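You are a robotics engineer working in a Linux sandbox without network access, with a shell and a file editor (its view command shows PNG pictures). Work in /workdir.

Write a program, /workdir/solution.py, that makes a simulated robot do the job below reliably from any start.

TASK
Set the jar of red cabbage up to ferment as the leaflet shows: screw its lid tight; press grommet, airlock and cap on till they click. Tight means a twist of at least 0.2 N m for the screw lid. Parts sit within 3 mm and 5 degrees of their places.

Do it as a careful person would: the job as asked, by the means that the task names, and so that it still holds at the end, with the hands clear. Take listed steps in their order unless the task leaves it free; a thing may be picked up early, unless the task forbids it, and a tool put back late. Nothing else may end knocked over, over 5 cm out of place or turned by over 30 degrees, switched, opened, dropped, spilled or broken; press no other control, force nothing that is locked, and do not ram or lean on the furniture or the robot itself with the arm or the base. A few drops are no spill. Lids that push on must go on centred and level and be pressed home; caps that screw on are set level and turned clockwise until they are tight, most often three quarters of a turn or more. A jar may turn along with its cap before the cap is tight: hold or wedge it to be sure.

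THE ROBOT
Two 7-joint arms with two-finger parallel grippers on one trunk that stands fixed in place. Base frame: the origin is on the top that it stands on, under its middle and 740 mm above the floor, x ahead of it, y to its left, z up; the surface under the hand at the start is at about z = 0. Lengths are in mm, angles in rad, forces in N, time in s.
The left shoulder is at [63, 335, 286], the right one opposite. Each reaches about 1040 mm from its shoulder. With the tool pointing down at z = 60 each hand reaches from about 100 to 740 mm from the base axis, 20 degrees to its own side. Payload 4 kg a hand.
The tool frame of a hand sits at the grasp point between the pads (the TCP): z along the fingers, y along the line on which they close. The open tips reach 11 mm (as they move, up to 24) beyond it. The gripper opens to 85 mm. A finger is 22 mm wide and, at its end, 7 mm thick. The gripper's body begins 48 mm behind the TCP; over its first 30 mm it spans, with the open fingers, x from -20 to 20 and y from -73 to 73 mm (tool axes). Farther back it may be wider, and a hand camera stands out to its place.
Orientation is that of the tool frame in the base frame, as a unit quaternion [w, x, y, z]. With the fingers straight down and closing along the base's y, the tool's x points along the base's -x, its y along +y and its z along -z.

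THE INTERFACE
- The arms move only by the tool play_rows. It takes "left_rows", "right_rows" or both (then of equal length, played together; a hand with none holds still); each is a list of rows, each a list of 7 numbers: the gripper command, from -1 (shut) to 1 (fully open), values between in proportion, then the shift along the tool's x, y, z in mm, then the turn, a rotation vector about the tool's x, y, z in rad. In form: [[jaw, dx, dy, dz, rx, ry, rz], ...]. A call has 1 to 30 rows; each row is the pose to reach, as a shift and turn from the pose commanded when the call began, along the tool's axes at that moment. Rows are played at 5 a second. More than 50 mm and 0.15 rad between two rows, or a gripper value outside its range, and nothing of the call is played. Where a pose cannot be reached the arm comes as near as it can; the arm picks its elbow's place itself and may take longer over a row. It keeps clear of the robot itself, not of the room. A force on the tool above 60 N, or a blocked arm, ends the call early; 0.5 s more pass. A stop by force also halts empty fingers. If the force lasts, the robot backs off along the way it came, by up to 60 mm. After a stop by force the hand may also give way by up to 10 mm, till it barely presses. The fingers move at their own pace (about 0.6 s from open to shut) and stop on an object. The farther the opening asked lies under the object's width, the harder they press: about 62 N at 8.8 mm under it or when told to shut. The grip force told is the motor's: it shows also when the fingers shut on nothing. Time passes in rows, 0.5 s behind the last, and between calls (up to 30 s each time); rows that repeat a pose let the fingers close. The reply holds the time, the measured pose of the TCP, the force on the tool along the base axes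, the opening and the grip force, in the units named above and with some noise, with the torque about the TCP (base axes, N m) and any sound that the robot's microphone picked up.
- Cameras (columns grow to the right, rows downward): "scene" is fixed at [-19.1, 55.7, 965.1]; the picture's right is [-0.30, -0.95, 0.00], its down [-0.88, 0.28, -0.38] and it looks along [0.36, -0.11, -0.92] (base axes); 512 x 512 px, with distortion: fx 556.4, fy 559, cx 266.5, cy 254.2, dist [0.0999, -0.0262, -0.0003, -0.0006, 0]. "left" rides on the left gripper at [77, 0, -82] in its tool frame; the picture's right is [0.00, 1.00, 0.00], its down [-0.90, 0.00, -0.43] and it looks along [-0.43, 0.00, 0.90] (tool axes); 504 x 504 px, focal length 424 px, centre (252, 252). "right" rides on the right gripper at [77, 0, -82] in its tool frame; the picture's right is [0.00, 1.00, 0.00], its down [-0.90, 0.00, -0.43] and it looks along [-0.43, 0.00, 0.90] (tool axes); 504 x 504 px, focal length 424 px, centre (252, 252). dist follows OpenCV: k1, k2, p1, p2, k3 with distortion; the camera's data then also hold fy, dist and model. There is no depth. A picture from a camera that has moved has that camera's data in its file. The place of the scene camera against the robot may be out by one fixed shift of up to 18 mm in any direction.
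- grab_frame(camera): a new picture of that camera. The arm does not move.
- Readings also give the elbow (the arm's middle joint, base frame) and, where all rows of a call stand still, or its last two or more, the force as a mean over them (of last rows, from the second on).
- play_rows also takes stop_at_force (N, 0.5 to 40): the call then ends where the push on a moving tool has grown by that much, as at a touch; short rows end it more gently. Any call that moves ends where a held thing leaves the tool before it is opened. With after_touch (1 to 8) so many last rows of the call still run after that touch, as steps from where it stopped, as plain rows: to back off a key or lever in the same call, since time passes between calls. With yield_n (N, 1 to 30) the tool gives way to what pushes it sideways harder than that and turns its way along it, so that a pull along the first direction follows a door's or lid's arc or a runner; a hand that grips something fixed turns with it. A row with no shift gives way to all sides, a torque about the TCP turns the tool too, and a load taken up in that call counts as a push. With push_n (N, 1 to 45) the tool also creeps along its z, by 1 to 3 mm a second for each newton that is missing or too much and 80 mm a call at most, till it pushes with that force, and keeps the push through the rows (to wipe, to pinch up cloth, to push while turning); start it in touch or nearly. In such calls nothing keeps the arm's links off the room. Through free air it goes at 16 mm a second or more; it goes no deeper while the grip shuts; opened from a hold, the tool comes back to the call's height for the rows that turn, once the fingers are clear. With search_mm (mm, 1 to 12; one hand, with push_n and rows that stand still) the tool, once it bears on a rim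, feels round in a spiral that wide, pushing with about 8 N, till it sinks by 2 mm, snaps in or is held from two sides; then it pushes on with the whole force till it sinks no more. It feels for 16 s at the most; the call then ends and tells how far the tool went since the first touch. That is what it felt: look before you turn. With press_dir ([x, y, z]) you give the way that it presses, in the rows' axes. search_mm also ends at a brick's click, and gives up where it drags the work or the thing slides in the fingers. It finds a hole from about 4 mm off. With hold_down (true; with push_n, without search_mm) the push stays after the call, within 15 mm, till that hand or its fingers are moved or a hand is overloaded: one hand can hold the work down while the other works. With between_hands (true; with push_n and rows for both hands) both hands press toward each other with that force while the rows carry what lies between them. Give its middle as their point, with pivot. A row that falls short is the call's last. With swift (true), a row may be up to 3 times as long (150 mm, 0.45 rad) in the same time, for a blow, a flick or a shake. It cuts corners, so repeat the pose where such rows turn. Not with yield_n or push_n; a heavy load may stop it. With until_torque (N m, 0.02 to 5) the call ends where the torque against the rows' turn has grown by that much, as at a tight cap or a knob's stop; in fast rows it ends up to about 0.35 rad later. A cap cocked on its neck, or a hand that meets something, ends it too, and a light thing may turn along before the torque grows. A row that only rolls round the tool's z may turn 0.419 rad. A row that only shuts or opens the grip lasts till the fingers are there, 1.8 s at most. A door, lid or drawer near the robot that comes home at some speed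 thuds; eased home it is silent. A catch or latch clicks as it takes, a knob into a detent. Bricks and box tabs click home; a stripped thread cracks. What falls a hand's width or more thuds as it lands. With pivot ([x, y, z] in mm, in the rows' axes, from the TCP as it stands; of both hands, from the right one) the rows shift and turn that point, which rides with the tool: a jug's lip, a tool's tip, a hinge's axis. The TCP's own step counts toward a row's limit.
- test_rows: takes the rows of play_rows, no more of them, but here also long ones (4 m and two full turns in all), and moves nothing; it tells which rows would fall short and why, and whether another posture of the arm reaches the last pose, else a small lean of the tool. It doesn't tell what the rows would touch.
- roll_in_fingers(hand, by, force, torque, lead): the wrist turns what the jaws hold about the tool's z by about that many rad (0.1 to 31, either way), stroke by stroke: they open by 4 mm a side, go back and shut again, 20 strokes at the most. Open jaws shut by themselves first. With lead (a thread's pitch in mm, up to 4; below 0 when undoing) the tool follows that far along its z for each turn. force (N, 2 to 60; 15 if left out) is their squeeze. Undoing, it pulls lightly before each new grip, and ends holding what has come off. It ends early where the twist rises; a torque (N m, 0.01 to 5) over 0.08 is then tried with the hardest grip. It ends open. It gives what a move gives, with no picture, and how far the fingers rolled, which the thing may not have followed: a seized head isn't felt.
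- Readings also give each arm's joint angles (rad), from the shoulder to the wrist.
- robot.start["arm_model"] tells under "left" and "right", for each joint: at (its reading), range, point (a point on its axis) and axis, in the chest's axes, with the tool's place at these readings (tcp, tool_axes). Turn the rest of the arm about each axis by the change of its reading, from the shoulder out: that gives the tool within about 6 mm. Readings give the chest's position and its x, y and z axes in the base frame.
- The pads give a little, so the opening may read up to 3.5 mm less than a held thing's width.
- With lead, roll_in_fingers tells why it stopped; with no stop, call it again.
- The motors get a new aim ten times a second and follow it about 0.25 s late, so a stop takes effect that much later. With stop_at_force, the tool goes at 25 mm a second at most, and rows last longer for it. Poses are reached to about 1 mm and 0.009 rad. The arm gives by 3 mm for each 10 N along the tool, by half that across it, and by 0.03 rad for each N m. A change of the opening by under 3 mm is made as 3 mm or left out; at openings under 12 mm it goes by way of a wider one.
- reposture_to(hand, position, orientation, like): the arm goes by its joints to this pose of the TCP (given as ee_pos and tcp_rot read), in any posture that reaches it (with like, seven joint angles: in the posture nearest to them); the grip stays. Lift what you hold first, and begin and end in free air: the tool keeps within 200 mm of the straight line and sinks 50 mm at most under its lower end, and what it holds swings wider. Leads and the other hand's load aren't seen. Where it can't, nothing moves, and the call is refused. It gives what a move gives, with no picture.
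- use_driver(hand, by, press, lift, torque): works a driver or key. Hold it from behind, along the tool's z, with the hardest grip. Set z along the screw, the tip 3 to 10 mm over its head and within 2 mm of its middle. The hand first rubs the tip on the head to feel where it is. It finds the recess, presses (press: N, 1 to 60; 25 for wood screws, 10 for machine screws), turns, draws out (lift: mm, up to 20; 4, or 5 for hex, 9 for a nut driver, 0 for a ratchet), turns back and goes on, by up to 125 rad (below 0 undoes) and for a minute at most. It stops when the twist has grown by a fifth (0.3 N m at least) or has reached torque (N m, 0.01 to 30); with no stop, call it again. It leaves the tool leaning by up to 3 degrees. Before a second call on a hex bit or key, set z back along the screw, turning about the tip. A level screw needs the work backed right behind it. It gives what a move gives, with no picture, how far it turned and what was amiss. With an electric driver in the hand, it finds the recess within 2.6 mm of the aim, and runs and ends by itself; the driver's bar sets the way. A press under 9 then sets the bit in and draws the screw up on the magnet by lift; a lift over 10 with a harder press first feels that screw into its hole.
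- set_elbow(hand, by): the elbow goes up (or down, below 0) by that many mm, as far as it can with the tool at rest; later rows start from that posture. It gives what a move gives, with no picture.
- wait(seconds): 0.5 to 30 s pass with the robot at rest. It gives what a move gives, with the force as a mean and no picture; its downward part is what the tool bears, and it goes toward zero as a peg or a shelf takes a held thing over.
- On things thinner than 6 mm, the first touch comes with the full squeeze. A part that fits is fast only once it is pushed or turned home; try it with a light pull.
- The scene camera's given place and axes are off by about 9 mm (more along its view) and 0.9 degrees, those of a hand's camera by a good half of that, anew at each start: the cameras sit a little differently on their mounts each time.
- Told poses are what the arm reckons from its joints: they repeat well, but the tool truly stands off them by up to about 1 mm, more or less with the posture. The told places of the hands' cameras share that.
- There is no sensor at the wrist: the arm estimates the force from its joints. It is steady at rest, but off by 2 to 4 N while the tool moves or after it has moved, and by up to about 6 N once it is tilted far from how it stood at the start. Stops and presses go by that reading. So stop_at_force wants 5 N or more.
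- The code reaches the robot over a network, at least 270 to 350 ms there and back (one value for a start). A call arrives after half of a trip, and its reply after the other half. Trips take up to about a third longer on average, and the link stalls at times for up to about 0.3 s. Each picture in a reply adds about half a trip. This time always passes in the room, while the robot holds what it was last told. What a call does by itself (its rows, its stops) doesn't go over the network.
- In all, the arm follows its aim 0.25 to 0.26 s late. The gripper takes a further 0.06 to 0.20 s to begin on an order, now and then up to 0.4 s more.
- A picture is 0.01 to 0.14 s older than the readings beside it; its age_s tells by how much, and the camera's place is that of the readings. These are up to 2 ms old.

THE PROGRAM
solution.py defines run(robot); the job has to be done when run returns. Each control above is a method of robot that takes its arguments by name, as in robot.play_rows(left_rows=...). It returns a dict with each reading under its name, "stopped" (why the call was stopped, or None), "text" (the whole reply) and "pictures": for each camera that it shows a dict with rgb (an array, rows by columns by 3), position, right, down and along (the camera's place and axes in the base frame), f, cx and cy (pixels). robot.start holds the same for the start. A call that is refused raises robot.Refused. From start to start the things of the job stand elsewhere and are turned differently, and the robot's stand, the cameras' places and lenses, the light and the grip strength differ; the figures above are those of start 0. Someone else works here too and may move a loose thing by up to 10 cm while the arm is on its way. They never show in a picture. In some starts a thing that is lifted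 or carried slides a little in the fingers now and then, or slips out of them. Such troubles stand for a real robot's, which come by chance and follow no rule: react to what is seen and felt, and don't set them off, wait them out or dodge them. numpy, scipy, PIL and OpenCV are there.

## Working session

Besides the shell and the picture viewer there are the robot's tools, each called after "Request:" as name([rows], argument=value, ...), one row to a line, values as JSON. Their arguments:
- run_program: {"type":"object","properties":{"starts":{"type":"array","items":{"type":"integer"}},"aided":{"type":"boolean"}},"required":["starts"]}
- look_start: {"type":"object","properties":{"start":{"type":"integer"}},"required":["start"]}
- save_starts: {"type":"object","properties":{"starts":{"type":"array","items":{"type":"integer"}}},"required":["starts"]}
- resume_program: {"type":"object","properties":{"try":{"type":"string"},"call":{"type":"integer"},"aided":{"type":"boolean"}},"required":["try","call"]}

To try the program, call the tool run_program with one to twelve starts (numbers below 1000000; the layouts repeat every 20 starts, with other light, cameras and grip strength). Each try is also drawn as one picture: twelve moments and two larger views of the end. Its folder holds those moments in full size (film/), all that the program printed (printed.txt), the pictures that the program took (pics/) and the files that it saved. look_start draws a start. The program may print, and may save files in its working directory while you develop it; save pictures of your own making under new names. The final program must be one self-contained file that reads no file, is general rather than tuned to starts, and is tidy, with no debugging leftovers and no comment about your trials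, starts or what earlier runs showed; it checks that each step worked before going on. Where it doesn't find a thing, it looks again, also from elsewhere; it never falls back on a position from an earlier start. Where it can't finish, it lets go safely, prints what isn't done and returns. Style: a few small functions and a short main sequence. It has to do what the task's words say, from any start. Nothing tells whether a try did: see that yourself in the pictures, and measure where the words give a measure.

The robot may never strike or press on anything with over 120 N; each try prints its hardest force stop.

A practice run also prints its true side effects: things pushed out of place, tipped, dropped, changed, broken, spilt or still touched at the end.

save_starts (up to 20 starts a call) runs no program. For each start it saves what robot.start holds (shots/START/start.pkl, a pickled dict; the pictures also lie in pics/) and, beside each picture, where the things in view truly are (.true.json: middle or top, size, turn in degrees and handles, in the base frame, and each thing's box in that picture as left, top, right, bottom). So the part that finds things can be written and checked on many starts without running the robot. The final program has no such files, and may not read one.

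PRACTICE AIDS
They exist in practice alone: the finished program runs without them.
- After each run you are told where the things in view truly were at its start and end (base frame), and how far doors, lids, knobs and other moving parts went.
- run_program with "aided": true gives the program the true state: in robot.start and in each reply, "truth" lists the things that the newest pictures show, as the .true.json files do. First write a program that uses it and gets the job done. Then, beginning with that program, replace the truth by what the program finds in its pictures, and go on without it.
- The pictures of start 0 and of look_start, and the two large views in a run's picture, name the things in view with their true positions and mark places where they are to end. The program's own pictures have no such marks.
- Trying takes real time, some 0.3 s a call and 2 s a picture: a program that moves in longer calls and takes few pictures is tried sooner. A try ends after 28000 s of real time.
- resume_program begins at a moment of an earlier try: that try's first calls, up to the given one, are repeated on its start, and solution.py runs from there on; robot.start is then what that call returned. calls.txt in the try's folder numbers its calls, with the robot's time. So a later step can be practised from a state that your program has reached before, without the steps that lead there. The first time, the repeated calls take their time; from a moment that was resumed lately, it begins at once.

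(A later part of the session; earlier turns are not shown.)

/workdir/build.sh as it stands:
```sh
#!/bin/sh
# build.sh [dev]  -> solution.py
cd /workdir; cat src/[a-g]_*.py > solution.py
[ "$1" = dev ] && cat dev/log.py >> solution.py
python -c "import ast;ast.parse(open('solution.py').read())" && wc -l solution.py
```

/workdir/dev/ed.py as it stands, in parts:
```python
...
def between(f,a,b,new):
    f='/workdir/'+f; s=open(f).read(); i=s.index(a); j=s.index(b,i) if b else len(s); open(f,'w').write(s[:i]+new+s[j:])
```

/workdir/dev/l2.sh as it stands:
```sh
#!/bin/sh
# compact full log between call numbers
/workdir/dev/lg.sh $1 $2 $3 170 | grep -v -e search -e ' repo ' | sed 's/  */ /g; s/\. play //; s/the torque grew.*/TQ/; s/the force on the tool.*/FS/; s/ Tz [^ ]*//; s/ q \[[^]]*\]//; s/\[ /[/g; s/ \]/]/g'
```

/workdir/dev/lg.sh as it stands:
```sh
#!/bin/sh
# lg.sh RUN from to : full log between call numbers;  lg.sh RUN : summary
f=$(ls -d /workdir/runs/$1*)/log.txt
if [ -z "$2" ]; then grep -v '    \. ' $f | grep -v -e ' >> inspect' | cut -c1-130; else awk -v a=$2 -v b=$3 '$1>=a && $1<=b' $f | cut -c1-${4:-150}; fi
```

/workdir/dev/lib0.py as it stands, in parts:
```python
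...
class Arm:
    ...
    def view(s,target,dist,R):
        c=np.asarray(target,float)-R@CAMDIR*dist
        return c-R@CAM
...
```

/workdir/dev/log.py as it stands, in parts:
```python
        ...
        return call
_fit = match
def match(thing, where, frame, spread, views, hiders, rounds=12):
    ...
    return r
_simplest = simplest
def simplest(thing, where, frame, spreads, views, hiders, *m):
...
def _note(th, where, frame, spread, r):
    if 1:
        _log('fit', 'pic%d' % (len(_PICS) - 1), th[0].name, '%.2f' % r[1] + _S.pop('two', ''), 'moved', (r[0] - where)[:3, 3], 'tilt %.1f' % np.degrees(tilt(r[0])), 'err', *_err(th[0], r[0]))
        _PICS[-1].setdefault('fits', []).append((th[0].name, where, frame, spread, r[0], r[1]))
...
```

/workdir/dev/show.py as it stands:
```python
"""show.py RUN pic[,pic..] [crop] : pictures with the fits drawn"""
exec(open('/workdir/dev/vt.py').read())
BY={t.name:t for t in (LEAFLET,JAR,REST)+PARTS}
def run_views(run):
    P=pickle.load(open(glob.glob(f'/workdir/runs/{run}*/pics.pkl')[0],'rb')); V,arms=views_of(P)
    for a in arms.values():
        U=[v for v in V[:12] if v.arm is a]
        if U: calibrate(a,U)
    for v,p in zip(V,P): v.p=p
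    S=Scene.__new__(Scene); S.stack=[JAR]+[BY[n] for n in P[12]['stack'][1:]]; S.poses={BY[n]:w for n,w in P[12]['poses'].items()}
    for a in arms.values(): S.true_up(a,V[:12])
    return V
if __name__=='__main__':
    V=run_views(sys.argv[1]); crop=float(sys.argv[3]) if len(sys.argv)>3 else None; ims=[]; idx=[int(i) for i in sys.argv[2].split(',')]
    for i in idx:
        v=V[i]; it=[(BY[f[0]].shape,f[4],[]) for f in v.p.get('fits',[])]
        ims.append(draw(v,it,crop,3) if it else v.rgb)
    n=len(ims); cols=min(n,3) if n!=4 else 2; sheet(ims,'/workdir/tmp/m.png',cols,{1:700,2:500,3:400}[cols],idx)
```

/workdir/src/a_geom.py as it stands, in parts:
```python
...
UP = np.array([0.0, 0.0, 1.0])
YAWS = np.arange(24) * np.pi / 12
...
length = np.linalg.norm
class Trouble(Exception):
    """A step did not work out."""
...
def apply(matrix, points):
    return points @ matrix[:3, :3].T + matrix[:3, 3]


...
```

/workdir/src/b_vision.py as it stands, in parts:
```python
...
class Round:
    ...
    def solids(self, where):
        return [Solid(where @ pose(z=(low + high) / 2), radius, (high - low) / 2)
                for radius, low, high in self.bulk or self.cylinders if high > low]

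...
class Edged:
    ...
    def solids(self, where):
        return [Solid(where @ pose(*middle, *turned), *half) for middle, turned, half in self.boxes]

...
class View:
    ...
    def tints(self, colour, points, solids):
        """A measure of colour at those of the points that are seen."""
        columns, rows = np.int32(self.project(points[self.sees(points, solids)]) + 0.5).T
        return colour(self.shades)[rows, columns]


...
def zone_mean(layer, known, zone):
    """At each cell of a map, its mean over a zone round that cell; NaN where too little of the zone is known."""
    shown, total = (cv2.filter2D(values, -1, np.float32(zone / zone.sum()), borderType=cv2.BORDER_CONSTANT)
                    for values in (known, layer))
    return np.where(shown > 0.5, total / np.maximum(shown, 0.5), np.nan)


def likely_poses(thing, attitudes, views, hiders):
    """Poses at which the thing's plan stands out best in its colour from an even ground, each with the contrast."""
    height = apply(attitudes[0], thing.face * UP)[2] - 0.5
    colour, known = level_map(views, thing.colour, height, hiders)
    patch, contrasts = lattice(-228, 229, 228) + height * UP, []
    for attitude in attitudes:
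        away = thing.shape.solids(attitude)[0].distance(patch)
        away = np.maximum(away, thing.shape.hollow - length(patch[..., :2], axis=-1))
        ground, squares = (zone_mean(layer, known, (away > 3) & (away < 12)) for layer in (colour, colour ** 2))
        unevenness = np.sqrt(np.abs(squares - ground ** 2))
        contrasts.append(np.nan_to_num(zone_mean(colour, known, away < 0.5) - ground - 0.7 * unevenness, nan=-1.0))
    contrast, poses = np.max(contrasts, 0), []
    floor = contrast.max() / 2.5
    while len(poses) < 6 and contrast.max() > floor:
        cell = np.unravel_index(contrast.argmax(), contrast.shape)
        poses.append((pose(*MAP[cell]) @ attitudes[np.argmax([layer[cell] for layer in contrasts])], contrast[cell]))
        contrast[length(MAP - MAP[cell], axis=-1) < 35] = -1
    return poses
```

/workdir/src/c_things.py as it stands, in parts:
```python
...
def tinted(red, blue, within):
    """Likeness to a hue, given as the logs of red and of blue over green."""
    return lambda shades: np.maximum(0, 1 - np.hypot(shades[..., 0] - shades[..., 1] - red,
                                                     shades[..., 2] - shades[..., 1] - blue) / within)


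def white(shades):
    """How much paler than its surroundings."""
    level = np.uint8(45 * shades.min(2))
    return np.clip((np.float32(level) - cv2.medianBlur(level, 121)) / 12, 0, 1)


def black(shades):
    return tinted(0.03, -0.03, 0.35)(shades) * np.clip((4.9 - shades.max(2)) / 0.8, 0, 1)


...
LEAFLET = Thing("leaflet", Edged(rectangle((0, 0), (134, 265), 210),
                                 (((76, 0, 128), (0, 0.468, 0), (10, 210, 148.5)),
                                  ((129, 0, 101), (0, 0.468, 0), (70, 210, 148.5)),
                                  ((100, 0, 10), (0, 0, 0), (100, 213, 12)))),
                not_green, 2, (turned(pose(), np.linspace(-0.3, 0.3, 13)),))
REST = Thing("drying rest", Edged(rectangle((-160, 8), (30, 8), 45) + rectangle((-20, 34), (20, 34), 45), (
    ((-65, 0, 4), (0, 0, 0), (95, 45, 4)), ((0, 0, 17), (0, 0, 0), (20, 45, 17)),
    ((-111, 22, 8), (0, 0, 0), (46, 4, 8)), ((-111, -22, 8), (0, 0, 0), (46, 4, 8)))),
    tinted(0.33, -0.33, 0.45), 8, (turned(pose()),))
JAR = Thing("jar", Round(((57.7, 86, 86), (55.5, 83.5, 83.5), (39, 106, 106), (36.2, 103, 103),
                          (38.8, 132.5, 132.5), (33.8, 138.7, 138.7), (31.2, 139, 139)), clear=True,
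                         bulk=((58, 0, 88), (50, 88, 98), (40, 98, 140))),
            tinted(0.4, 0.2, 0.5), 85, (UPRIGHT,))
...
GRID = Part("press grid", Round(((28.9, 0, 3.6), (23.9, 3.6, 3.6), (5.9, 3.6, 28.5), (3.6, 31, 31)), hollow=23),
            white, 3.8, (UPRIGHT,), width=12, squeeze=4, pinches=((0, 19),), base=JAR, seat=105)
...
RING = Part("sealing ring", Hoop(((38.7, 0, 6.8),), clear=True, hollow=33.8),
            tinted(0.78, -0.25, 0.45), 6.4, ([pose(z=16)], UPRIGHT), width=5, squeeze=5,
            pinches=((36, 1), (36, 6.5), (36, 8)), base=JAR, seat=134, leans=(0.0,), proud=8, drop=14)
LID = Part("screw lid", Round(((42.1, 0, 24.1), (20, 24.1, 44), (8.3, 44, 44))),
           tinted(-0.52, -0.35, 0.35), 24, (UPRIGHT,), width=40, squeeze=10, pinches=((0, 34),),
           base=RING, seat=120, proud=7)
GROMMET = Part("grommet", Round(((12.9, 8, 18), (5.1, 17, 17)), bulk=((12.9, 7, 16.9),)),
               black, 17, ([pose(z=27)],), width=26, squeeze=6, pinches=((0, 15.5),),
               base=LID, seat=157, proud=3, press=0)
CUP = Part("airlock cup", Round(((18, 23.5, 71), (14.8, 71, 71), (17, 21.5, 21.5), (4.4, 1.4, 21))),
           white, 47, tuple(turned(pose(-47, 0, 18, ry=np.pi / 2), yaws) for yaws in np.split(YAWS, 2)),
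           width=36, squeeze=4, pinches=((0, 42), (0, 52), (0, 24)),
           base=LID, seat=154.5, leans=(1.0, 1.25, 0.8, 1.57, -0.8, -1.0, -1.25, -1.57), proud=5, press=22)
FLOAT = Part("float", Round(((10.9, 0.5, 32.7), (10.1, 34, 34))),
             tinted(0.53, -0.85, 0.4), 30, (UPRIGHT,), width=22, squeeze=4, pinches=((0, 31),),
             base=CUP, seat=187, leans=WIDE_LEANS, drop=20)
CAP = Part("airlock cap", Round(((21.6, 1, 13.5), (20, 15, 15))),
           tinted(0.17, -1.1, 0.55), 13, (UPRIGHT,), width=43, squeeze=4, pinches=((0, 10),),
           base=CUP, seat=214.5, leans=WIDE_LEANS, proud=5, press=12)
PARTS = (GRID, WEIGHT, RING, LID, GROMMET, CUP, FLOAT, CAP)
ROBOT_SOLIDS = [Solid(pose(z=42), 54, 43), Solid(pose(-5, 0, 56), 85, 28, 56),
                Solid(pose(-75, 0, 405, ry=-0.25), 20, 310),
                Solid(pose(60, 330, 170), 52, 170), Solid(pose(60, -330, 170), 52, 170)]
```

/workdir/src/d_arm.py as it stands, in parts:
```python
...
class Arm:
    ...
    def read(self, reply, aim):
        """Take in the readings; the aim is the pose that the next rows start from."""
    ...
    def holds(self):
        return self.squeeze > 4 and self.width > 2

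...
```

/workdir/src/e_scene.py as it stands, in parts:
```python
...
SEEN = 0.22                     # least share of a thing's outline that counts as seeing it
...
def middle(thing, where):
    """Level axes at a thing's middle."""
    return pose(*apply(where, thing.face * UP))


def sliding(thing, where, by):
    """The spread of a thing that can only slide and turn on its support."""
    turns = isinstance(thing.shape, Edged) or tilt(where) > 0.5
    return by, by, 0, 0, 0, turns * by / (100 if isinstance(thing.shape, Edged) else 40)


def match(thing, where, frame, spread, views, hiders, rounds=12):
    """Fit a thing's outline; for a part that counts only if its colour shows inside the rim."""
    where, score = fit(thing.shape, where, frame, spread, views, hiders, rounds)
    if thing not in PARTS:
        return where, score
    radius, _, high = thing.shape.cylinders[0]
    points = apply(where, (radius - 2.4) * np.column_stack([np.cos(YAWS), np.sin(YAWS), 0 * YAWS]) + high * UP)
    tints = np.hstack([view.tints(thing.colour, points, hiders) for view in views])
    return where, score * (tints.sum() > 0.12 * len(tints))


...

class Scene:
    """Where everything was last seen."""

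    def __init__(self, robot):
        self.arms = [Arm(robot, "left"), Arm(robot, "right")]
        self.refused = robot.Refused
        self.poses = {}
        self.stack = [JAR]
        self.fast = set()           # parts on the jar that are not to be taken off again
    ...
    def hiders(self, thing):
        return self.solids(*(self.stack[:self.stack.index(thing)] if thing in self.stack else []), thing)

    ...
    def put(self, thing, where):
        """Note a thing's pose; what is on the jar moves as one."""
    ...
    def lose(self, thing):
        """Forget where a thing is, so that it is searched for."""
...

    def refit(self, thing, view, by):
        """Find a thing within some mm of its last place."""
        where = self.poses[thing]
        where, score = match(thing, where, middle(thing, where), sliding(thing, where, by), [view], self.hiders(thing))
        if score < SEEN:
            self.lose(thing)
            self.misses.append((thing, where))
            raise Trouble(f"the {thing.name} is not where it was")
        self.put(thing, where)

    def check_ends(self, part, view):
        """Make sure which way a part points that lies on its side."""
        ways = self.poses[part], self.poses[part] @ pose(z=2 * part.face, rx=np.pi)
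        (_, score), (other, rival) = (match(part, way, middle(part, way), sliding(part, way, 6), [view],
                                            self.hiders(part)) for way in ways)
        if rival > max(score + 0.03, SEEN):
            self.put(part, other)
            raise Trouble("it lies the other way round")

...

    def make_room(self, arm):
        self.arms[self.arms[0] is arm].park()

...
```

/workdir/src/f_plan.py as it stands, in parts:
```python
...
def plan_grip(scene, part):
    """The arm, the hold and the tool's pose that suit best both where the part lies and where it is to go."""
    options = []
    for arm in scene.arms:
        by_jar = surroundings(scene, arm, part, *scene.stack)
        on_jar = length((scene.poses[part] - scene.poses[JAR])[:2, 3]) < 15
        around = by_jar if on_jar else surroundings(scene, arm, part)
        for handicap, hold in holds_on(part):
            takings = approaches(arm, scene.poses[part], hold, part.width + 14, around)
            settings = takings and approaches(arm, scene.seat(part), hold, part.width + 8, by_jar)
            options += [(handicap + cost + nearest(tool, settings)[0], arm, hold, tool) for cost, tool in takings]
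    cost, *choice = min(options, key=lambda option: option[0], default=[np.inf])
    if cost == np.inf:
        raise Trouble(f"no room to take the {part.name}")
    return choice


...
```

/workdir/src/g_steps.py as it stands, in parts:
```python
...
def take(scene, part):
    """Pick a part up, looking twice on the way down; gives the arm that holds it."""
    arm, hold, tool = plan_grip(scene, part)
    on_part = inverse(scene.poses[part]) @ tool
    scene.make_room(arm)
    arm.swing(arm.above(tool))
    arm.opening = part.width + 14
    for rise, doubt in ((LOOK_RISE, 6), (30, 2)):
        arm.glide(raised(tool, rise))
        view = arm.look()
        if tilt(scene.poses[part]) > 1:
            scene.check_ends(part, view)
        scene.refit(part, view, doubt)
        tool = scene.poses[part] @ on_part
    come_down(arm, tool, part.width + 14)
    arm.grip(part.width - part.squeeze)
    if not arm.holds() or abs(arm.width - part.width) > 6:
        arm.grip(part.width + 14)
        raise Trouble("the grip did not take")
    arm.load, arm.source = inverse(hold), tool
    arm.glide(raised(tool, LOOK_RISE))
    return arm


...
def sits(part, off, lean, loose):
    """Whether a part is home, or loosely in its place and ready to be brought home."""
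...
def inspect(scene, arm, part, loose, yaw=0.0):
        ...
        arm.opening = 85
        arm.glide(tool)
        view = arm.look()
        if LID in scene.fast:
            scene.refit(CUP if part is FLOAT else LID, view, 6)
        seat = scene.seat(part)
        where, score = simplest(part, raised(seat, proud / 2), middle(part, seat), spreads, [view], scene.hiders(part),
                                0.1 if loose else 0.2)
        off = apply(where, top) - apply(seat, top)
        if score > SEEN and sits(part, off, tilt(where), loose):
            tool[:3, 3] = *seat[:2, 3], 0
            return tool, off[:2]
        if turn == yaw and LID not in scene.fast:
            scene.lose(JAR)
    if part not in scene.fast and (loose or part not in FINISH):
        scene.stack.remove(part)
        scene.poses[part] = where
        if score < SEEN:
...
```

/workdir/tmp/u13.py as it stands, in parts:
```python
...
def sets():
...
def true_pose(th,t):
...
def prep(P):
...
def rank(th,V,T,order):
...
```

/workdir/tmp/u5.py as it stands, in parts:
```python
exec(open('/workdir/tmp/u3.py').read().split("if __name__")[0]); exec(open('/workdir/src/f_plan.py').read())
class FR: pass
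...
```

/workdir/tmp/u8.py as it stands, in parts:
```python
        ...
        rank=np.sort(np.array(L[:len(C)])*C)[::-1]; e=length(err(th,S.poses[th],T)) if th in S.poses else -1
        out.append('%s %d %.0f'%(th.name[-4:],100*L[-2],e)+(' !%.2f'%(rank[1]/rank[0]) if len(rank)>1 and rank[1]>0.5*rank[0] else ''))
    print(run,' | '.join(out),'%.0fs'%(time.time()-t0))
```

```bash
cd /workdir && dev/l2.sh 034_start6 239 266 | grep -v fit | cut -c1-100; dev/l2.sh 034_start7 195 208 | grep -v fit| cut -c1-100; cat dev/e7.py | head -12
```

```text
239 673 r [284.8 -82.7 275.3] F [1.2 -0.1 -0.3] w 21.1 g5 
241 676 r [285.1 -30.5 211.6] F [-0.6 0.9 0.7] w 24.4 g23 
243 678 r [285.3 -29.7 210.6] F [0.3 -0.5 1.7] w 24.8 g23 
244 680 r [285.5 -29.9 197.] F [-0.8 -0.3 2.5] w 24.8 g23 stop FS
245 682 r [285.7 -29.6 197.] F [0.2 -0.1 0.] w 24.8 g23 stop FS
246 688 r [284.4 -28.5 191.4] F [1.9 1.3 1.4] w 24.8 g23 push,sear it sank and bears again, or is he
247 690 r [284.4 -28.5 191.4] F [1.7 1.5 0.9] w 34.0 g0 
248 691 r [284.2 -28.8 223.6] F [1. 0.8 1.] w 34.0 g0 
248 691 >> press right grommet
248 691 >> inspect right grommet 
249 694 r [284.2 -29.1 340.2] F [0.4 0.3 1.2] w 34.0 g0 
251 698 r [285.1 -28.5 233.] F [0.6 -1.6 -0.7] w 85.1 g0 
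253 701 r [283.9 -28.3 210.] F [0. 0.4 0.3] w 0.0 g31 
254 703 r [285.3 -27.8 200.6] F [1. -1.3 1.1] w 0.0 g29 stop FS
255 704 r [285.3 -28. 200.6] F [0.9 -0.7 5.] w 0.0 g28 
256 706 r [285.4 -28.1 200.5] F [0.4 -1.5 9.1] w 0.0 g29 
257 707 r [285.7 -27.9 200.5] F [0. -2.1 13.3] w 0.0 g28 
258 709 r [286. -27.6 200.4] F [-0.5 -1.9 19.3] w 0.0 g28 
259 710 r [286. -27.5 200.3] F [-1.4 -2.8 23.6] w 0.0 g29 
260 712 r [285.9 -27.7 200.2] F [-0.9 -2.5 28.1] w 0.0 g28 
261 713 r [285.6 -28. 199.4] F [-1.4 0.8 27.4] w 0.0 g29 snap 
262 716 r [285.1 -30.4 245.4] F [2.6 0.8 0.9] w 0.0 g31 
262 716 >> inspect right grommet 
263 718 r [284.4 -30.8 340.] F [1.8 -0.2 0.2] w 0.0 g31 
265 721 r [285.1 -28.4 229.7] F [1.9 2.3 1.2] w 85.1 g0 
266 721 >> take airlock cup
195 530 r [302.2 74.9 87.7] F [0.6 -0.7 0.8] w 39.6 g0 
196 532 r [301.7 74.8 59.5] F [-0.6 1.1 1.1] w 39.6 g0 stop 
197 534 r [301.7 74.8 59.7] F [-0.4 0.9 1.7] w 21.6 g4 
198 536 r [302.3 74.7 150.5] F [0.1 -1. -0.2] w 21.6 g5 
198 536 >> set_on right grommet
199 539 r [302.2 74.4 275.3] F [-2.9 -2.2 0.2] w 21.6 g5 
200 541 r [332.1 -84.9 274.8] F [0.7 -0.6 -0.8] w 21.6 g6 
202 544 r [332.9 -29.3 212.8] F [-0.1 0.5 0.7] w 24.4 g20 
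204 546 r [333. -29.2 211.8] F [-0.7 -0.1 1.1] w 24.8 g20 
205 549 r [332.4 -29.7 196.4] F [-0.5 1.2 0.4] w 24.8 g20 stop FS
206 550 r [332.9 -29.8 191.3] F [-1.5 -1.2 2.4] w 24.8 g20 stop FS
207 552 r [332.9 -29.8 191.2] F [-1.6 -0.6 1.9] w 34.0 g0 
208 554 r [333.4 -29.5 223.2] F [-1.6 -1.6 -0.2] w 34.0 g0 
208 554 >> press right grommet
208 554 >> inspect right grommet 
def run(robot):
    sh={'last':dict(robot.start)}
    L=Arm(robot,'left',sh); R=Arm(robot,'right',sh)
    def st():
        T=things(R.look()); return [(T[n]['centre'],T[n]['yaw']) for n in ('screw lid','jar of red cabbage')]
    R.jaw=jaw(52)
    p=np.array([268,-102,170.])
    qswing(R,p+[0,0,50],outward(R,p,1.0)); fine(R,p)
    R.grip(28)
    R.play([[R.jaw,0,0,0,0,0,-0.1*k] for k in (1,2,3,4,4)])
    rep=R.play([[R.jaw,0,0,0,0,0,0]]*8,push_n=35); say(R,'push',rep); print(st())
    for i in range(22):
```

```bash
cd /workdir && cat > tmp/u14.py <<'EOF'
"""chroma of the things in the start pictures of all 20 shots and in surveys"""
exec(open('/workdir/tmp/u13.py').read().split("if __name__=='__main__':\n    order")[0])
import collections
D=collections.defaultdict(list)
for st,P in sets():
    V,T=prep(P)
    for th in (JAR,)+PARTS:
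        W=true_pose(th,T[TN[th.name]])
        if th is CUP: pts=np.array([T['airlock cup']['centre']],float)
        else:
            r,_,h=th.shape.cylinders[0]; pts=apply(W,(r-2.4 if th in(RING,GRID,GROMMET) else r*.65)*np.column_stack([np.cos(YAWS),np.sin(YAWS),0*YAWS])+h*UP)
        hid=ROBOT_SOLIDS+[s for o in (LEAFLET,JAR) if o is not th for s in o.shape.solids(true_pose(o,T[TN[o.name]]))]
        for v in V:
            c=v.tints(lambda s:np.dstack([s[...,[0,2]]-s[...,[1,1]],s[...,1]]),pts,hid)
            if len(c)>0.7*len(pts): D[th.name].append(np.median(c,0))
            if th is CUP and len(c):
                g=v.tints(lambda s:np.dstack([s[...,[0,2]]-s[...,[1,1]],s[...,1]]),pts*[1,1,0]+55*np.column_stack([np.cos(YAWS),np.sin(YAWS),0*YAWS]),hid)
                if len(g)>8: D['table'].append(np.median(g,0)); D['cup-table'].append(np.median(c,0)-np.median(g,0))
for n,L in D.items():
    L=np.array(L); print(n,len(L),'p5/50/95 red',np.percentile(L[:,0],[5,50,95]),'blue',np.percentile(L[:,1],[5,50,95]),'level',np.percentile(L[:,2],[5,50,95]))
EOF
timeout 550 python tmp/u14.py
```

```text
jar 61 p5/50/95 red [0.21 0.32 0.4 ] blue [0.04 0.13 0.19] level [4.12 4.28 4.6 ]
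press grid 43 p5/50/95 red [-0.04  0.01  0.04] blue [-0.07 -0.03  0.01] level [4.67 5.4  5.58]
weight 41 p5/50/95 red [-0.43 -0.35 -0.27] blue [0.29 0.4  0.45] level [4.29 4.62 4.87]
sealing ring 49 p5/50/95 red [0.59 0.76 0.83] blue [-0.28 -0.24 -0.2 ] level [3.9  4.12 4.36]
screw lid 39 p5/50/95 red [-0.62 -0.51 -0.42] blue [-0.39 -0.35 -0.31] level [4.47 4.67 4.95]
grommet 57 p5/50/95 red [-0.02  0.06  0.12] blue [-0.09 -0.03  0.02] level [3.65 3.83 4.08]
airlock cup 42 p5/50/95 red [-0.12 -0.05 -0.01] blue [-0.03  0.03  0.07] level [4.97 5.2  5.39]
table 41 p5/50/95 red [-0.15 -0.09 -0.07] blue [-0.22 -0.15 -0.09] level [4.64 4.82 5.06]
cup-table 41 p5/50/95 red [0.01 0.05 0.08] blue [0.13 0.19 0.21] level [0.11 0.4  0.62]
float 43 p5/50/95 red [0.43 0.51 0.54] blue [-0.91 -0.77 -0.56] level [4.48 4.63 4.88]
airlock cap 49 p5/50/95 red [0.11 0.17 0.22] blue [-1.3  -1.05 -0.56] level [4.81 5.02 5.2 ]
```

```bash
cd /workdir && cat > tmp/u15.py <<'EOF'
exec(open('/workdir/tmp/u13.py').read().split("if __name__=='__main__':\n    order")[0])
import dataclasses
def above(level,by):
    level=np.uint8(np.clip(level,0,255)); return np.clip((np.float32(level)-cv2.medianBlur(level,121))/by,0,1)
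bl=lambda s: above(128+200*(s[...,2]-s[...,1]),30)
ab=tinted(-0.05,0.04,0.22)
VAR={'white':white,'blue':bl,'prod':lambda s:white(s)*bl(s),'mean':lambda s:(white(s)+bl(s))/2,'abs':ab,'abs*w':lambda s:np.sqrt(ab(s)*white(s))}
order=[LEAFLET,JAR,REST,*PARTS]
for st,P in sets():
    V,T=prep(P); out=[]
    for n,f in VAR.items():
        object.__setattr__(CUP,'colour',f); out.append('%s %2d/%2d'%(n,*np.round(100*np.array(rank(CUP,V,T,order)))))
    for f in (tinted(0.17,-0.9,0.7),):
        object.__setattr__(CAP,'colour',f); out.append('cap %2d/%2d'%(*np.round(100*np.array(rank(CAP,V,T,order))),))
    print(st,' | '.join(out),flush=True)
EOF
timeout 550 python tmp/u15.py
```

```text
7 white 35/47 | blue 46/40 | prod 35/33 | mean 40/32 | abs 30/30 | abs*w 38/30 | cap 47/ 0
6 white 51/41 | blue 67/46 | prod 55/26 | mean 59/26 | abs 50/30 | abs*w 52/25 | cap 64/ 0
5 white 62/39 | blue 58/38 | prod 62/ 0 | mean 60/26 | abs 41/34 | abs*w 50/24 | cap 65/ 0
4 white 45/37 | blue 43/40 | prod 47/ 0 | mean 44/18 | abs 40/24 | abs*w 45/23 | cap 60/ 0
3 white 38/32 | blue 46/45 | prod 41/25 | mean 41/23 | abs 34/24 | abs*w 38/24 | cap 54/ 0
2 white 63/48 | blue 61/44 | prod 66/29 | mean 62/29 | abs 51/26 | abs*w 61/25 | cap 63/ 0
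1 white 59/39 | blue 58/41 | prod 62/ 0 | mean 58/ 0 | abs 37/31 | abs*w 49/27 | cap 61/ 0
```

```bash
cd /workdir && python - <<'EOF'
import sys; sys.path.insert(0,'dev'); from ed import *
between('src/c_things.py','def white(shades):','def black(','''def standing_out(level, by):
    """How far a level from 0 to 255 lies over its surroundings, as a share of by."""
    level = np.uint8(np.clip(level, 0, 255))
    return np.clip((np.float32(level) - cv2.medianBlur(level, 121)) / by, 0, 1)


def white(shades):
    return standing_out(45 * shades.min(2), 12)


def milky(shades):
    return (white(shades) + standing_out(128 + 200 * (shades[..., 2] - shades[..., 1]), 30)) / 2


''')
sub('src/c_things.py','white, 47,','milky, 47,')
sub('src/c_things.py','tinted(0.17, -1.1, 0.55)','tinted(0.17, -0.9, 0.7)')
sub('src/c_things.py','tinted(0.53, -0.85, 0.4)','tinted(0.51, -0.77, 0.42)')
sub('src/c_things.py','width=26, squeeze=6','width=26, squeeze=8')
sub('src/b_vision.py','''        unevenness = np.sqrt(np.abs(squares - ground ** 2))
        contrasts.append(np.nan_to_num(zone_mean(colour, known, away < 0.5) - ground - 0.7 * unevenness, nan=-1.0))''','''        unevenness = 0.7 * np.sqrt(np.abs(squares - ground ** 2)) * isinstance(thing.shape, Round)
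        contrasts.append(np.nan_to_num(zone_mean(colour, known, away < 0.5) - ground - unevenness, nan=-1.0))''')
sub('src/d_arm.py','self.squeeze > 4 and','self.squeeze > 2.5 and')
sub('src/g_steps.py','abs(arm.width - part.width) > 6:','not -part.squeeze - 2 < arm.width - part.width < 6:')
sub('src/e_scene.py','''            self.lose(thing)
            self.misses.append((thing, where))
            raise Trouble(f"the {thing.name} is not where it was")
''','''            self.doubt(thing)
            raise Trouble(f"the {thing.name} is not where it was")
''')
sub('src/e_scene.py','''    def refit(self''','''    def doubt(self, thing):
        """Forget where a thing is, and think less of that place from now on."""
        self.misses.append((thing, self.poses[thing]))
        self.lose(thing)

    def refit(self''')
sub('src/f_plan.py','''    if cost == np.inf:
''','''    if cost == np.inf:
        scene.doubt(part)
''')
EOF
(timeout 550 python tmp/u13.py leaflet,rest,cup,float,cap; timeout 300 python tmp/u12.py | tail -8 | cut -c1-120) & timeout 550 python tmp/u8.py 034_start7 034_start6 028_start3; wait
```

```text
7 flet 27/24 rest 61/42  cup 40/32 loat 36/ 0  cap 47/ 0
6 flet 28/27 rest 62/52  cup 59/26 loat 39/ 0  cap 64/ 0
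5 flet 25/25 rest 60/42  cup 60/26 loat 47/ 0  cap 65/ 0
4 flet 26/25 rest 68/54  cup 44/18 loat 59/ 0  cap 60/ 0
3 flet 27/25 rest 59/47  cup 41/23 loat 44/ 0  cap 54/ 0
2 flet 26/24 rest 69/55  cup 62/29 loat 48/ 0  cap 63/ 0
1 flet 25/23 rest 65/48  cup 58/ 0 loat 54/ 0  cap 61/ 0
press grid 67 min [('0.45', '0191', 19), ('0.76', '0283', 14), ('0.78', '0347', 15)] med 0.97 chroma [-0.   -0.01] [0.07
weight 50 min [('0.35', '0201', 33), ('0.37', '0335', 21), ('0.40', '0334', 21)] med 0.57 chroma [-0.3   0.35] [0.1  0.0
sealing ring 55 min [('0.55', '0346', 24), ('0.57', '0242', 24), ('0.58', '0282', 24)] med 0.76 chroma [ 0.85 -0.23] [0.
screw lid 91 min [('0.20', '0347', 33), ('0.20', '0347', 33), ('0.28', '0346', 33)] med 0.77 chroma [-0.47 -0.35] [0.07 
grommet 31 min [('0.13', '0303', 69), ('0.22', '0303', 62), ('0.22', '0303', 55)] med 0.87 chroma [ 0.02 -0.  ] [0.02 0.
airlock cup 35 min [('0.12', '0303', 69), ('0.12', '0303', 62), ('0.14', '0303', 55)] med 0.65 chroma [-0.06 -0.01] [0.0
float 16 min [('0.44', '0323', 21), ('0.44', '0323', 20), ('0.47', '0313', 20)] med 0.57 chroma [ 0.49 -0.87] [0.03 0.05
airlock cap 18 min [('0.44', '0323', 24), ('0.45', '0313', 30), ('0.45', '0323', 23)] med 0.59 chroma [ 0.16 -1.05] [0.0
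034_start7 flet 45 2 !0.61 | jar 30 1 | rest 54 1 | grid 54 1 | ight 54 2 | ring 45 1 |  lid 67 2 | mmet 62 1 |  cup 23 1 !0.86 | loat 52 0 |  cap 54 1 68s
034_start6 flet 45 2 !0.67 | jar 32 0 | rest 61 0 | grid 51 2 | ight 59 1 | ring 49 0 |  lid 68 1 | mmet 76 1 |  cup 41 1 !0.75 | loat 53 1 |  cap 56 1 51s
028_start3 flet 45 1 !0.72 | jar 29 1 | rest 61 0 | grid 58 1 | ight 64 1 | ring 50 1 |  lid 68 1 | mmet 72 1 |  cup 53 1 !0.70 | loat 47 1 |  cap 59 1 54s
```

```bash
cd /workdir && python - <<'EOF'
import sys; sys.path.insert(0,'dev'); from ed import *
sub('src/c_things.py','tinted(-0.52, -0.35, 0.35)','tinted(-0.43, -0.31, 0.36)')
between('src/e_scene.py','def match(','class Scene','''def coloured(thing, where, views, hiders):
    """Whether a part's colour shows just inside its rim."""
    if thing not in PARTS:
        return True
    radius, _, high = thing.shape.cylinders[0]
    points = apply(where, (radius - 2.4) * np.column_stack([np.cos(YAWS), np.sin(YAWS), 0 * YAWS]) + high * UP)
    tints = np.hstack([view.tints(thing.colour, points, hiders) for view in views])
    return tints.sum() > 0.12 * len(tints)


def match(thing, where, by, views, hiders, rounds=12):
    """Slide a thing by some mm till its outline fits; the score counts only if its colour is there too."""
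    where, score = fit(thing.shape, where, middle(thing, where), sliding(thing, where, by), views, hiders, rounds)
    return where, score * coloured(thing, where, views, hiders)


def simplest(thing, where, frame, spreads, views, hiders, margin):
    """Fit a thing within a small spread, and within a wide one only if that is better by a margin."""
    small, wide = (fit(thing.shape, where, frame, spread, views, hiders, 15) for spread in spreads)
    return wide if wide[1] > small[1] + margin else small


''')
sub('src/e_scene.py','''        where = self.poses[thing]
        where, score = match(thing, where, middle(thing, where), sliding(thing, where, by), [view], self.hiders(thing))
''','''        where, score = match(thing, self.poses[thing], by, [view], self.hiders(thing))
''')
sub('src/e_scene.py','''(match(part, way, middle(part, way), sliding(part, way, 6), [view],
                                            self.hiders(part)) for way in ways)''','''(match(part, way, 6, [view], self.hiders(part)) for way in ways)''')
between('src/e_scene.py','                where, score = match(thing, where, middle','    def make_room','''                where, score = match(thing, where, 5, views, hiders, 9)
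                misses = sum(other is thing and length((place - where)[:3, 3]) < 20 for other, place in self.misses)
                found += [(score * contrast * 0.3 ** misses, where)] * (score > 0.6 * SEEN)
        if found:
            _, where = max(found, key=lambda candidate: candidate[0])
            spread = (3, 3, 5, 0.12, 0.12, 0.05) if thing in PARTS and thing not in self.stack else np.zeros(6)
            self.put(thing, simplest(thing, where, middle(thing, where), (sliding(thing, where, 2), spread), views,
                                     hiders, 0.15)[0])
        return bool(found)

''')
sub('src/g_steps.py','''        off = apply(where, top) - apply(seat, top)
        if score > SEEN and sits(''','''        seen = score > SEEN and coloured(part, where, [view], scene.hiders(part))
        off = apply(where, top) - apply(seat, top)
        if seen and sits(''')
sub('src/g_steps.py','''        if score < SEEN:
            scene.lose(part)''','''        if not seen:
            scene.lose(part)''')
between('dev/log.py','_fit = match','_simplest = simplest','''_fit = fit
def fit(shape, where, frame, spread, views, hiders, rounds=12):
    r = _fit(shape, where, frame, spread, views, hiders, rounds)
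    if rounds == 15: _S['two'] = _S.get('two', '') + '/%d' % (100 * r[1])
    return r
_match = match
def match(thing, where, by, views, hiders, rounds=12):
    r = _match(thing, where, by, views, hiders, rounds); _S.pop('two', '')
    if len(views) > 1: _S['sc'] = _S.get('sc', '') + ' %d' % (100 * r[1])
    else: _note([thing], where, None, by, r)
    return r
''')
sub('tmp/u8.py',"100*L[-2]","100*max(L)")
EOF
sed -i 's/found += \[(score \* contrast \* 0.3 \*\* misses, where)\] \* (score > 0.6 \* SEEN)/if score > 0.6 * SEEN:\n                    found.append((score * contrast * 0.3 ** misses, where))/' src/e_scene.py
./build.sh dev; python -c "import solution"; (timeout 550 python tmp/u8.py 034_start7 033_start5) & timeout 550 python tmp/u8.py 034_start6 028_start2; wait
```

```text
1245 solution.py
034_start6 flet 45 2 !0.67 | jar 32 0 | rest 61 0 | grid 51 2 | ight 59 1 | ring 49 0 |  lid 68 1 | mmet 76 1 |  cup 41 1 !0.75 | loat 53 1 |  cap 56 1 71s
028_start2 flet 44 3 !0.62 | jar 26 1 | rest 58 1 | grid 49 2 | ight 60 1 | ring 51 1 |  lid 68 1 | mmet 70 1 |  cup 52 1 !0.71 | loat 53 1 |  cap 59 1 74s
034_start7 flet 45 2 !0.60 | jar 30 1 | rest 54 1 | grid 54 1 | ight 54 2 | ring 45 1 |  lid 67 2 | mmet 62 1 |  cup 23 1 !0.86 | loat 52 0 |  cap 54 1 89s
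033_start5 flet 54 2 !0.64 | jar 30 0 | rest 63 1 | grid 56 1 | ight 61 1 | ring 49 0 |  lid 74 1 | mmet 81 0 |  cup 47 0 !0.88 | loat 59 1 |  cap 58 1 67s
```

Request:
run_program(starts=[7,8,9,10], aided=true)

```text
start 7: the program ran to its end; ended at 674 s after 269 calls; force stops 0; side effects: none; picture: runs/035_start7/film.png
truly, at the start (base frame, mm): jar of red cabbage middle [332.0, -30.0, 70.0], turned -96.0 degrees; press grid middle [327.0, -224.0, 16.0], turned 162.0 degrees; stoneware weight middle [454.0, -225.0, 13.0], turned 5.0 degrees; sealing ring middle [191.0, 99.0, 19.0], turned -89.0 degrees; float middle [351.0, 204.0, 17.0], turned -148.0 degrees; screw lid middle [161.0, -118.0, 22.0], turned -126.0 degrees; grommet middle [302.0, 75.0, 36.0], turned -89.0 degrees; airlock cup middle [174.0, 239.0, 18.0], turned 97.0 degrees; airlock cap middle [273.0, 218.0, 8.0], turned 98.0 degrees; leaflet middle [529.0, 80.0, 133.0], turned -90.0 degrees; drying rest middle [236.0, 100.0, 17.0], turned -89.0 degrees; leaflet middle [721.0, 130.0, 133.0], turned 90.0 degrees
truly, at the end (base frame, mm): jar of red cabbage middle [332.0, -30.0, 70.0], turned -96.0 degrees; stoneware weight middle [332.0, -31.0, 122.0], turned 4.0 degrees; float middle [351.0, 204.0, 17.0], turned -148.0 degrees; screw lid middle [332.0, -30.0, 142.0], turned 51.0 degrees; grommet middle [332.0, -30.0, 166.0], turned -90.0 degrees; airlock cup middle [116.0, 218.0, 18.0], turned 178.0 degrees; airlock cap middle [273.0, 218.0, 8.0], turned 98.0 degrees; knurled nut middle [255.0, -540.0, 205.0], turned -90.0 degrees; copper hopper middle [255.0, -540.0, 144.0], turned -90.0 degrees; coffee mill middle [255.0, -540.0, 103.0], turned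 -90.0 degrees; scrap tray middle [240.0, -705.0, 14.0], turned -90.0 degrees; leaflet middle [529.0, -690.0, 133.0], turned -90.0 degrees; new burr middle [220.0, -410.0, 41.0], turned -90.0 degrees
airlock cup: it found no way there; nothing moved
airlock cup: it found no way there; nothing moved
airlock cup: it found no way there; nothing moved
airlock cup: it found no way there; nothing moved
airlock cup: it found no way there; nothing moved
airlock cup: it found no way there; nothing moved
airlock cup: the airlock cup is not where it was
Not done: airlock cup, float, airlock cap

start 8: the program ran to its end; ended at 833 s after 318 calls; force stops 0; side effects: none; picture: runs/035_start8/film.png
truly, at the start (base frame, mm): jar of red cabbage middle [321.0, -73.0, 70.0], turned -92.0 degrees; press grid middle [373.0, -202.0, 16.0], turned -74.0 degrees; stoneware weight middle [384.0, -309.0, 13.0], turned 98.0 degrees; sealing ring middle [262.0, 86.0, 19.0], turned -89.0 degrees; float middle [308.0, 173.0, 17.0], turned -101.0 degrees; screw lid middle [218.0, -301.0, 22.0], turned -82.0 degrees; grommet middle [372.0, 61.0, 36.0], turned -89.0 degrees; airlock cup middle [171.0, 66.0, 18.0], turned 84.0 degrees; airlock cap middle [255.0, 205.0, 8.0], turned 87.0 degrees; leaflet middle [529.0, 30.0, 133.0], turned -90.0 degrees; drying rest middle [307.0, 87.0, 17.0], turned -89.0 degrees; orange t-shirt middle [757.0, -319.0, 36.0], its own corners (two of the hem, then the upper outer ends) [[836.0, -314.0, 5.0], [764.0, -322.0, 5.0], [708.0, -221.0, 5.0], [812.0, -396.0, 5.0]], the middle of its top edge [673.0, -296.0, 9.0], 20% lying open; enamel basin middle [760.0, -310.0, 40.0], turned 90.0 degrees; leaflet middle [721.0, 80.0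, 133.0], turned 90.0 degrees; new burr middle [220.0, -460.0, 41.0], turned -90.0 degrees
truly, at the end (base frame, mm): jar of red cabbage middle [322.0, -73.0, 70.0], turned -92.0 degrees; stoneware weight middle [324.0, -73.0, 122.0], turned 99.0 degrees; float middle [308.0, 173.0, 17.0], turned -101.0 degrees; screw lid middle [322.0, -73.0, 142.0], turned 88.0 degrees; grommet middle [322.0, -73.0, 166.0], turned -90.0 degrees; airlock cup middle [169.0, 67.0, 18.0], turned 174.0 degrees; airlock cap middle [255.0, 205.0, 8.0], turned 87.0 degrees; knurled nut middle [255.0, -590.0, 205.0], turned -90.0 degrees; copper hopper middle [255.0, -590.0, 144.0], turned -90.0 degrees; coffee mill middle [255.0, -590.0, 103.0], turned -90.0 degrees; grounds drawer middle [237.0, -590.0, 44.0], turned -90.0 degrees; new burr middle [220.0, -460.0, 41.0], turned -90.0 degrees; scrap tray middle [240.0, -755.0, 14.0], turned -90.0 degrees; leaflet middle [529.0, -740.0, 133.0], turned -90.0 degrees
press grid: the press grid is not where it was
airlock cup: it found no way there; nothing moved
airlock cup: it found no way there; nothing moved
airlock cup: it found no way there; nothing moved
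airlock cup: it found no way there; nothing moved
airlock cup: it found no way there; nothing moved
airlock cup: it found no way there; nothing moved
airlock cup: it found no way there; nothing moved
Not done: airlock cup, float, airlock cap

start 9: the program ran to its end; ended at 836 s after 349 calls; force stops 0; side effects: none; picture: runs/035_start9/film.png
truly, at the start (base frame, mm): jar of red cabbage middle [306.0, 48.0, 70.0], turned -110.0 degrees; press grid middle [387.0, -221.0, 16.0], turned -110.0 degrees; stoneware weight middle [458.0, -105.0, 13.0], turned -165.0 degrees; sealing ring middle [179.0, 219.0, 19.0], turned -80.0 degrees; float middle [165.0, 34.0, 17.0], turned 164.0 degrees; screw lid middle [141.0, -84.0, 22.0], turned -75.0 degrees; grommet middle [292.0, 211.0, 36.0], turned -80.0 degrees; airlock cup middle [195.0, 357.0, 18.0], turned -113.0 degrees; airlock cap middle [319.0, 374.0, 8.0], turned 43.0 degrees; leaflet middle [529.0, 180.0, 133.0], turned -90.0 degrees; drying rest middle [223.0, 227.0, 17.0], turned -80.0 degrees; leaflet middle [721.0, 230.0, 133.0], turned 90.0 degrees
truly, at the end (base frame, mm): jar of red cabbage middle [307.0, 48.0, 70.0], turned -110.0 degrees; stoneware weight middle [308.0, 48.0, 122.0], turned -165.0 degrees; float middle [307.0, 49.0, 205.0], turned 162.0 degrees; screw lid middle [307.0, 48.0, 142.0], turned 101.0 degrees; grommet middle [307.0, 48.0, 166.0], turned -76.0 degrees; airlock cup middle [307.0, 48.0, 190.0], turned -166.0 degrees; airlock cap middle [307.0, 48.0, 222.0], turned 43.0 degrees; knurled nut middle [255.0, -440.0, 205.0], turned -90.0 degrees; copper hopper middle [255.0, -440.0, 144.0], turned -90.0 degrees; coffee mill middle [255.0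, -440.0, 103.0], turned -90.0 degrees; scrap tray middle [240.0, -605.0, 14.0], turned -90.0 degrees; leaflet middle [529.0, -590.0, 133.0], turned -90.0 degrees; mill crank middle [345.0, -683.0, 19.0], turned -90.0 degrees
airlock cup: it found no way there; nothing moved
airlock cup: it found no way there; nothing moved
airlock cup: it found no way there; nothing moved
airlock cup: it found no way there; nothing moved

start 10: the program ran to its end; ended at 753 s after 326 calls; force stops 0; side effects: none; picture: runs/035_start10/film.png
truly, at the start (base frame, mm): jar of red cabbage middle [277.0, -50.0, 70.0], turned -114.0 degrees; press grid middle [379.0, -315.0, 16.0], turned -102.0 degrees; stoneware weight middle [441.0, -176.0, 13.0], turned 177.0 degrees; sealing ring middle [253.0, 97.0, 19.0], turned -92.0 degrees; float middle [54.0, 133.0, 17.0], turned -127.0 degrees; screw lid middle [255.0, -264.0, 22.0], turned -129.0 degrees; grommet middle [362.0, 66.0, 36.0], turned -92.0 degrees; airlock cup middle [102.0, 121.0, 18.0], turned 23.0 degrees; airlock cap middle [295.0, 275.0, 8.0], turned 13.0 degrees; leaflet middle [529.0, 80.0, 133.0], turned -90.0 degrees; drying rest middle [298.0, 95.0, 17.0], turned -92.0 degrees; leaflet middle [721.0, 130.0, 133.0], turned 90.0 degrees
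truly, at the end (base frame, mm): jar of red cabbage middle [278.0, -50.0, 70.0], turned -114.0 degrees; stoneware weight middle [277.0, -50.0, 122.0], turned 177.0 degrees; float middle [278.0, -49.0, 204.0], turned -127.0 degrees; screw lid middle [278.0, -50.0, 142.0], turned 43.0 degrees; grommet middle [278.0, -50.0, 166.0], turned -91.0 degrees; airlock cup middle [278.0, -50.0, 190.0], turned 150.0 degrees; airlock cap middle [278.0, -50.0, 222.0], turned 13.0 degrees; knurled nut middle [255.0, -540.0, 205.0], turned -90.0 degrees; copper hopper middle [255.0, -540.0, 144.0], turned -90.0 degrees; coffee mill middle [255.0, -540.0, 103.0], turned -90.0 degrees; scrap tray middle [240.0, -705.0, 14.0], turned -90.0 degrees; leaflet middle [529.0, -690.0, 133.0], turned -90.0 degrees; new burr middle [220.0, -410.0, 41.0], turned -90.0 degrees
```

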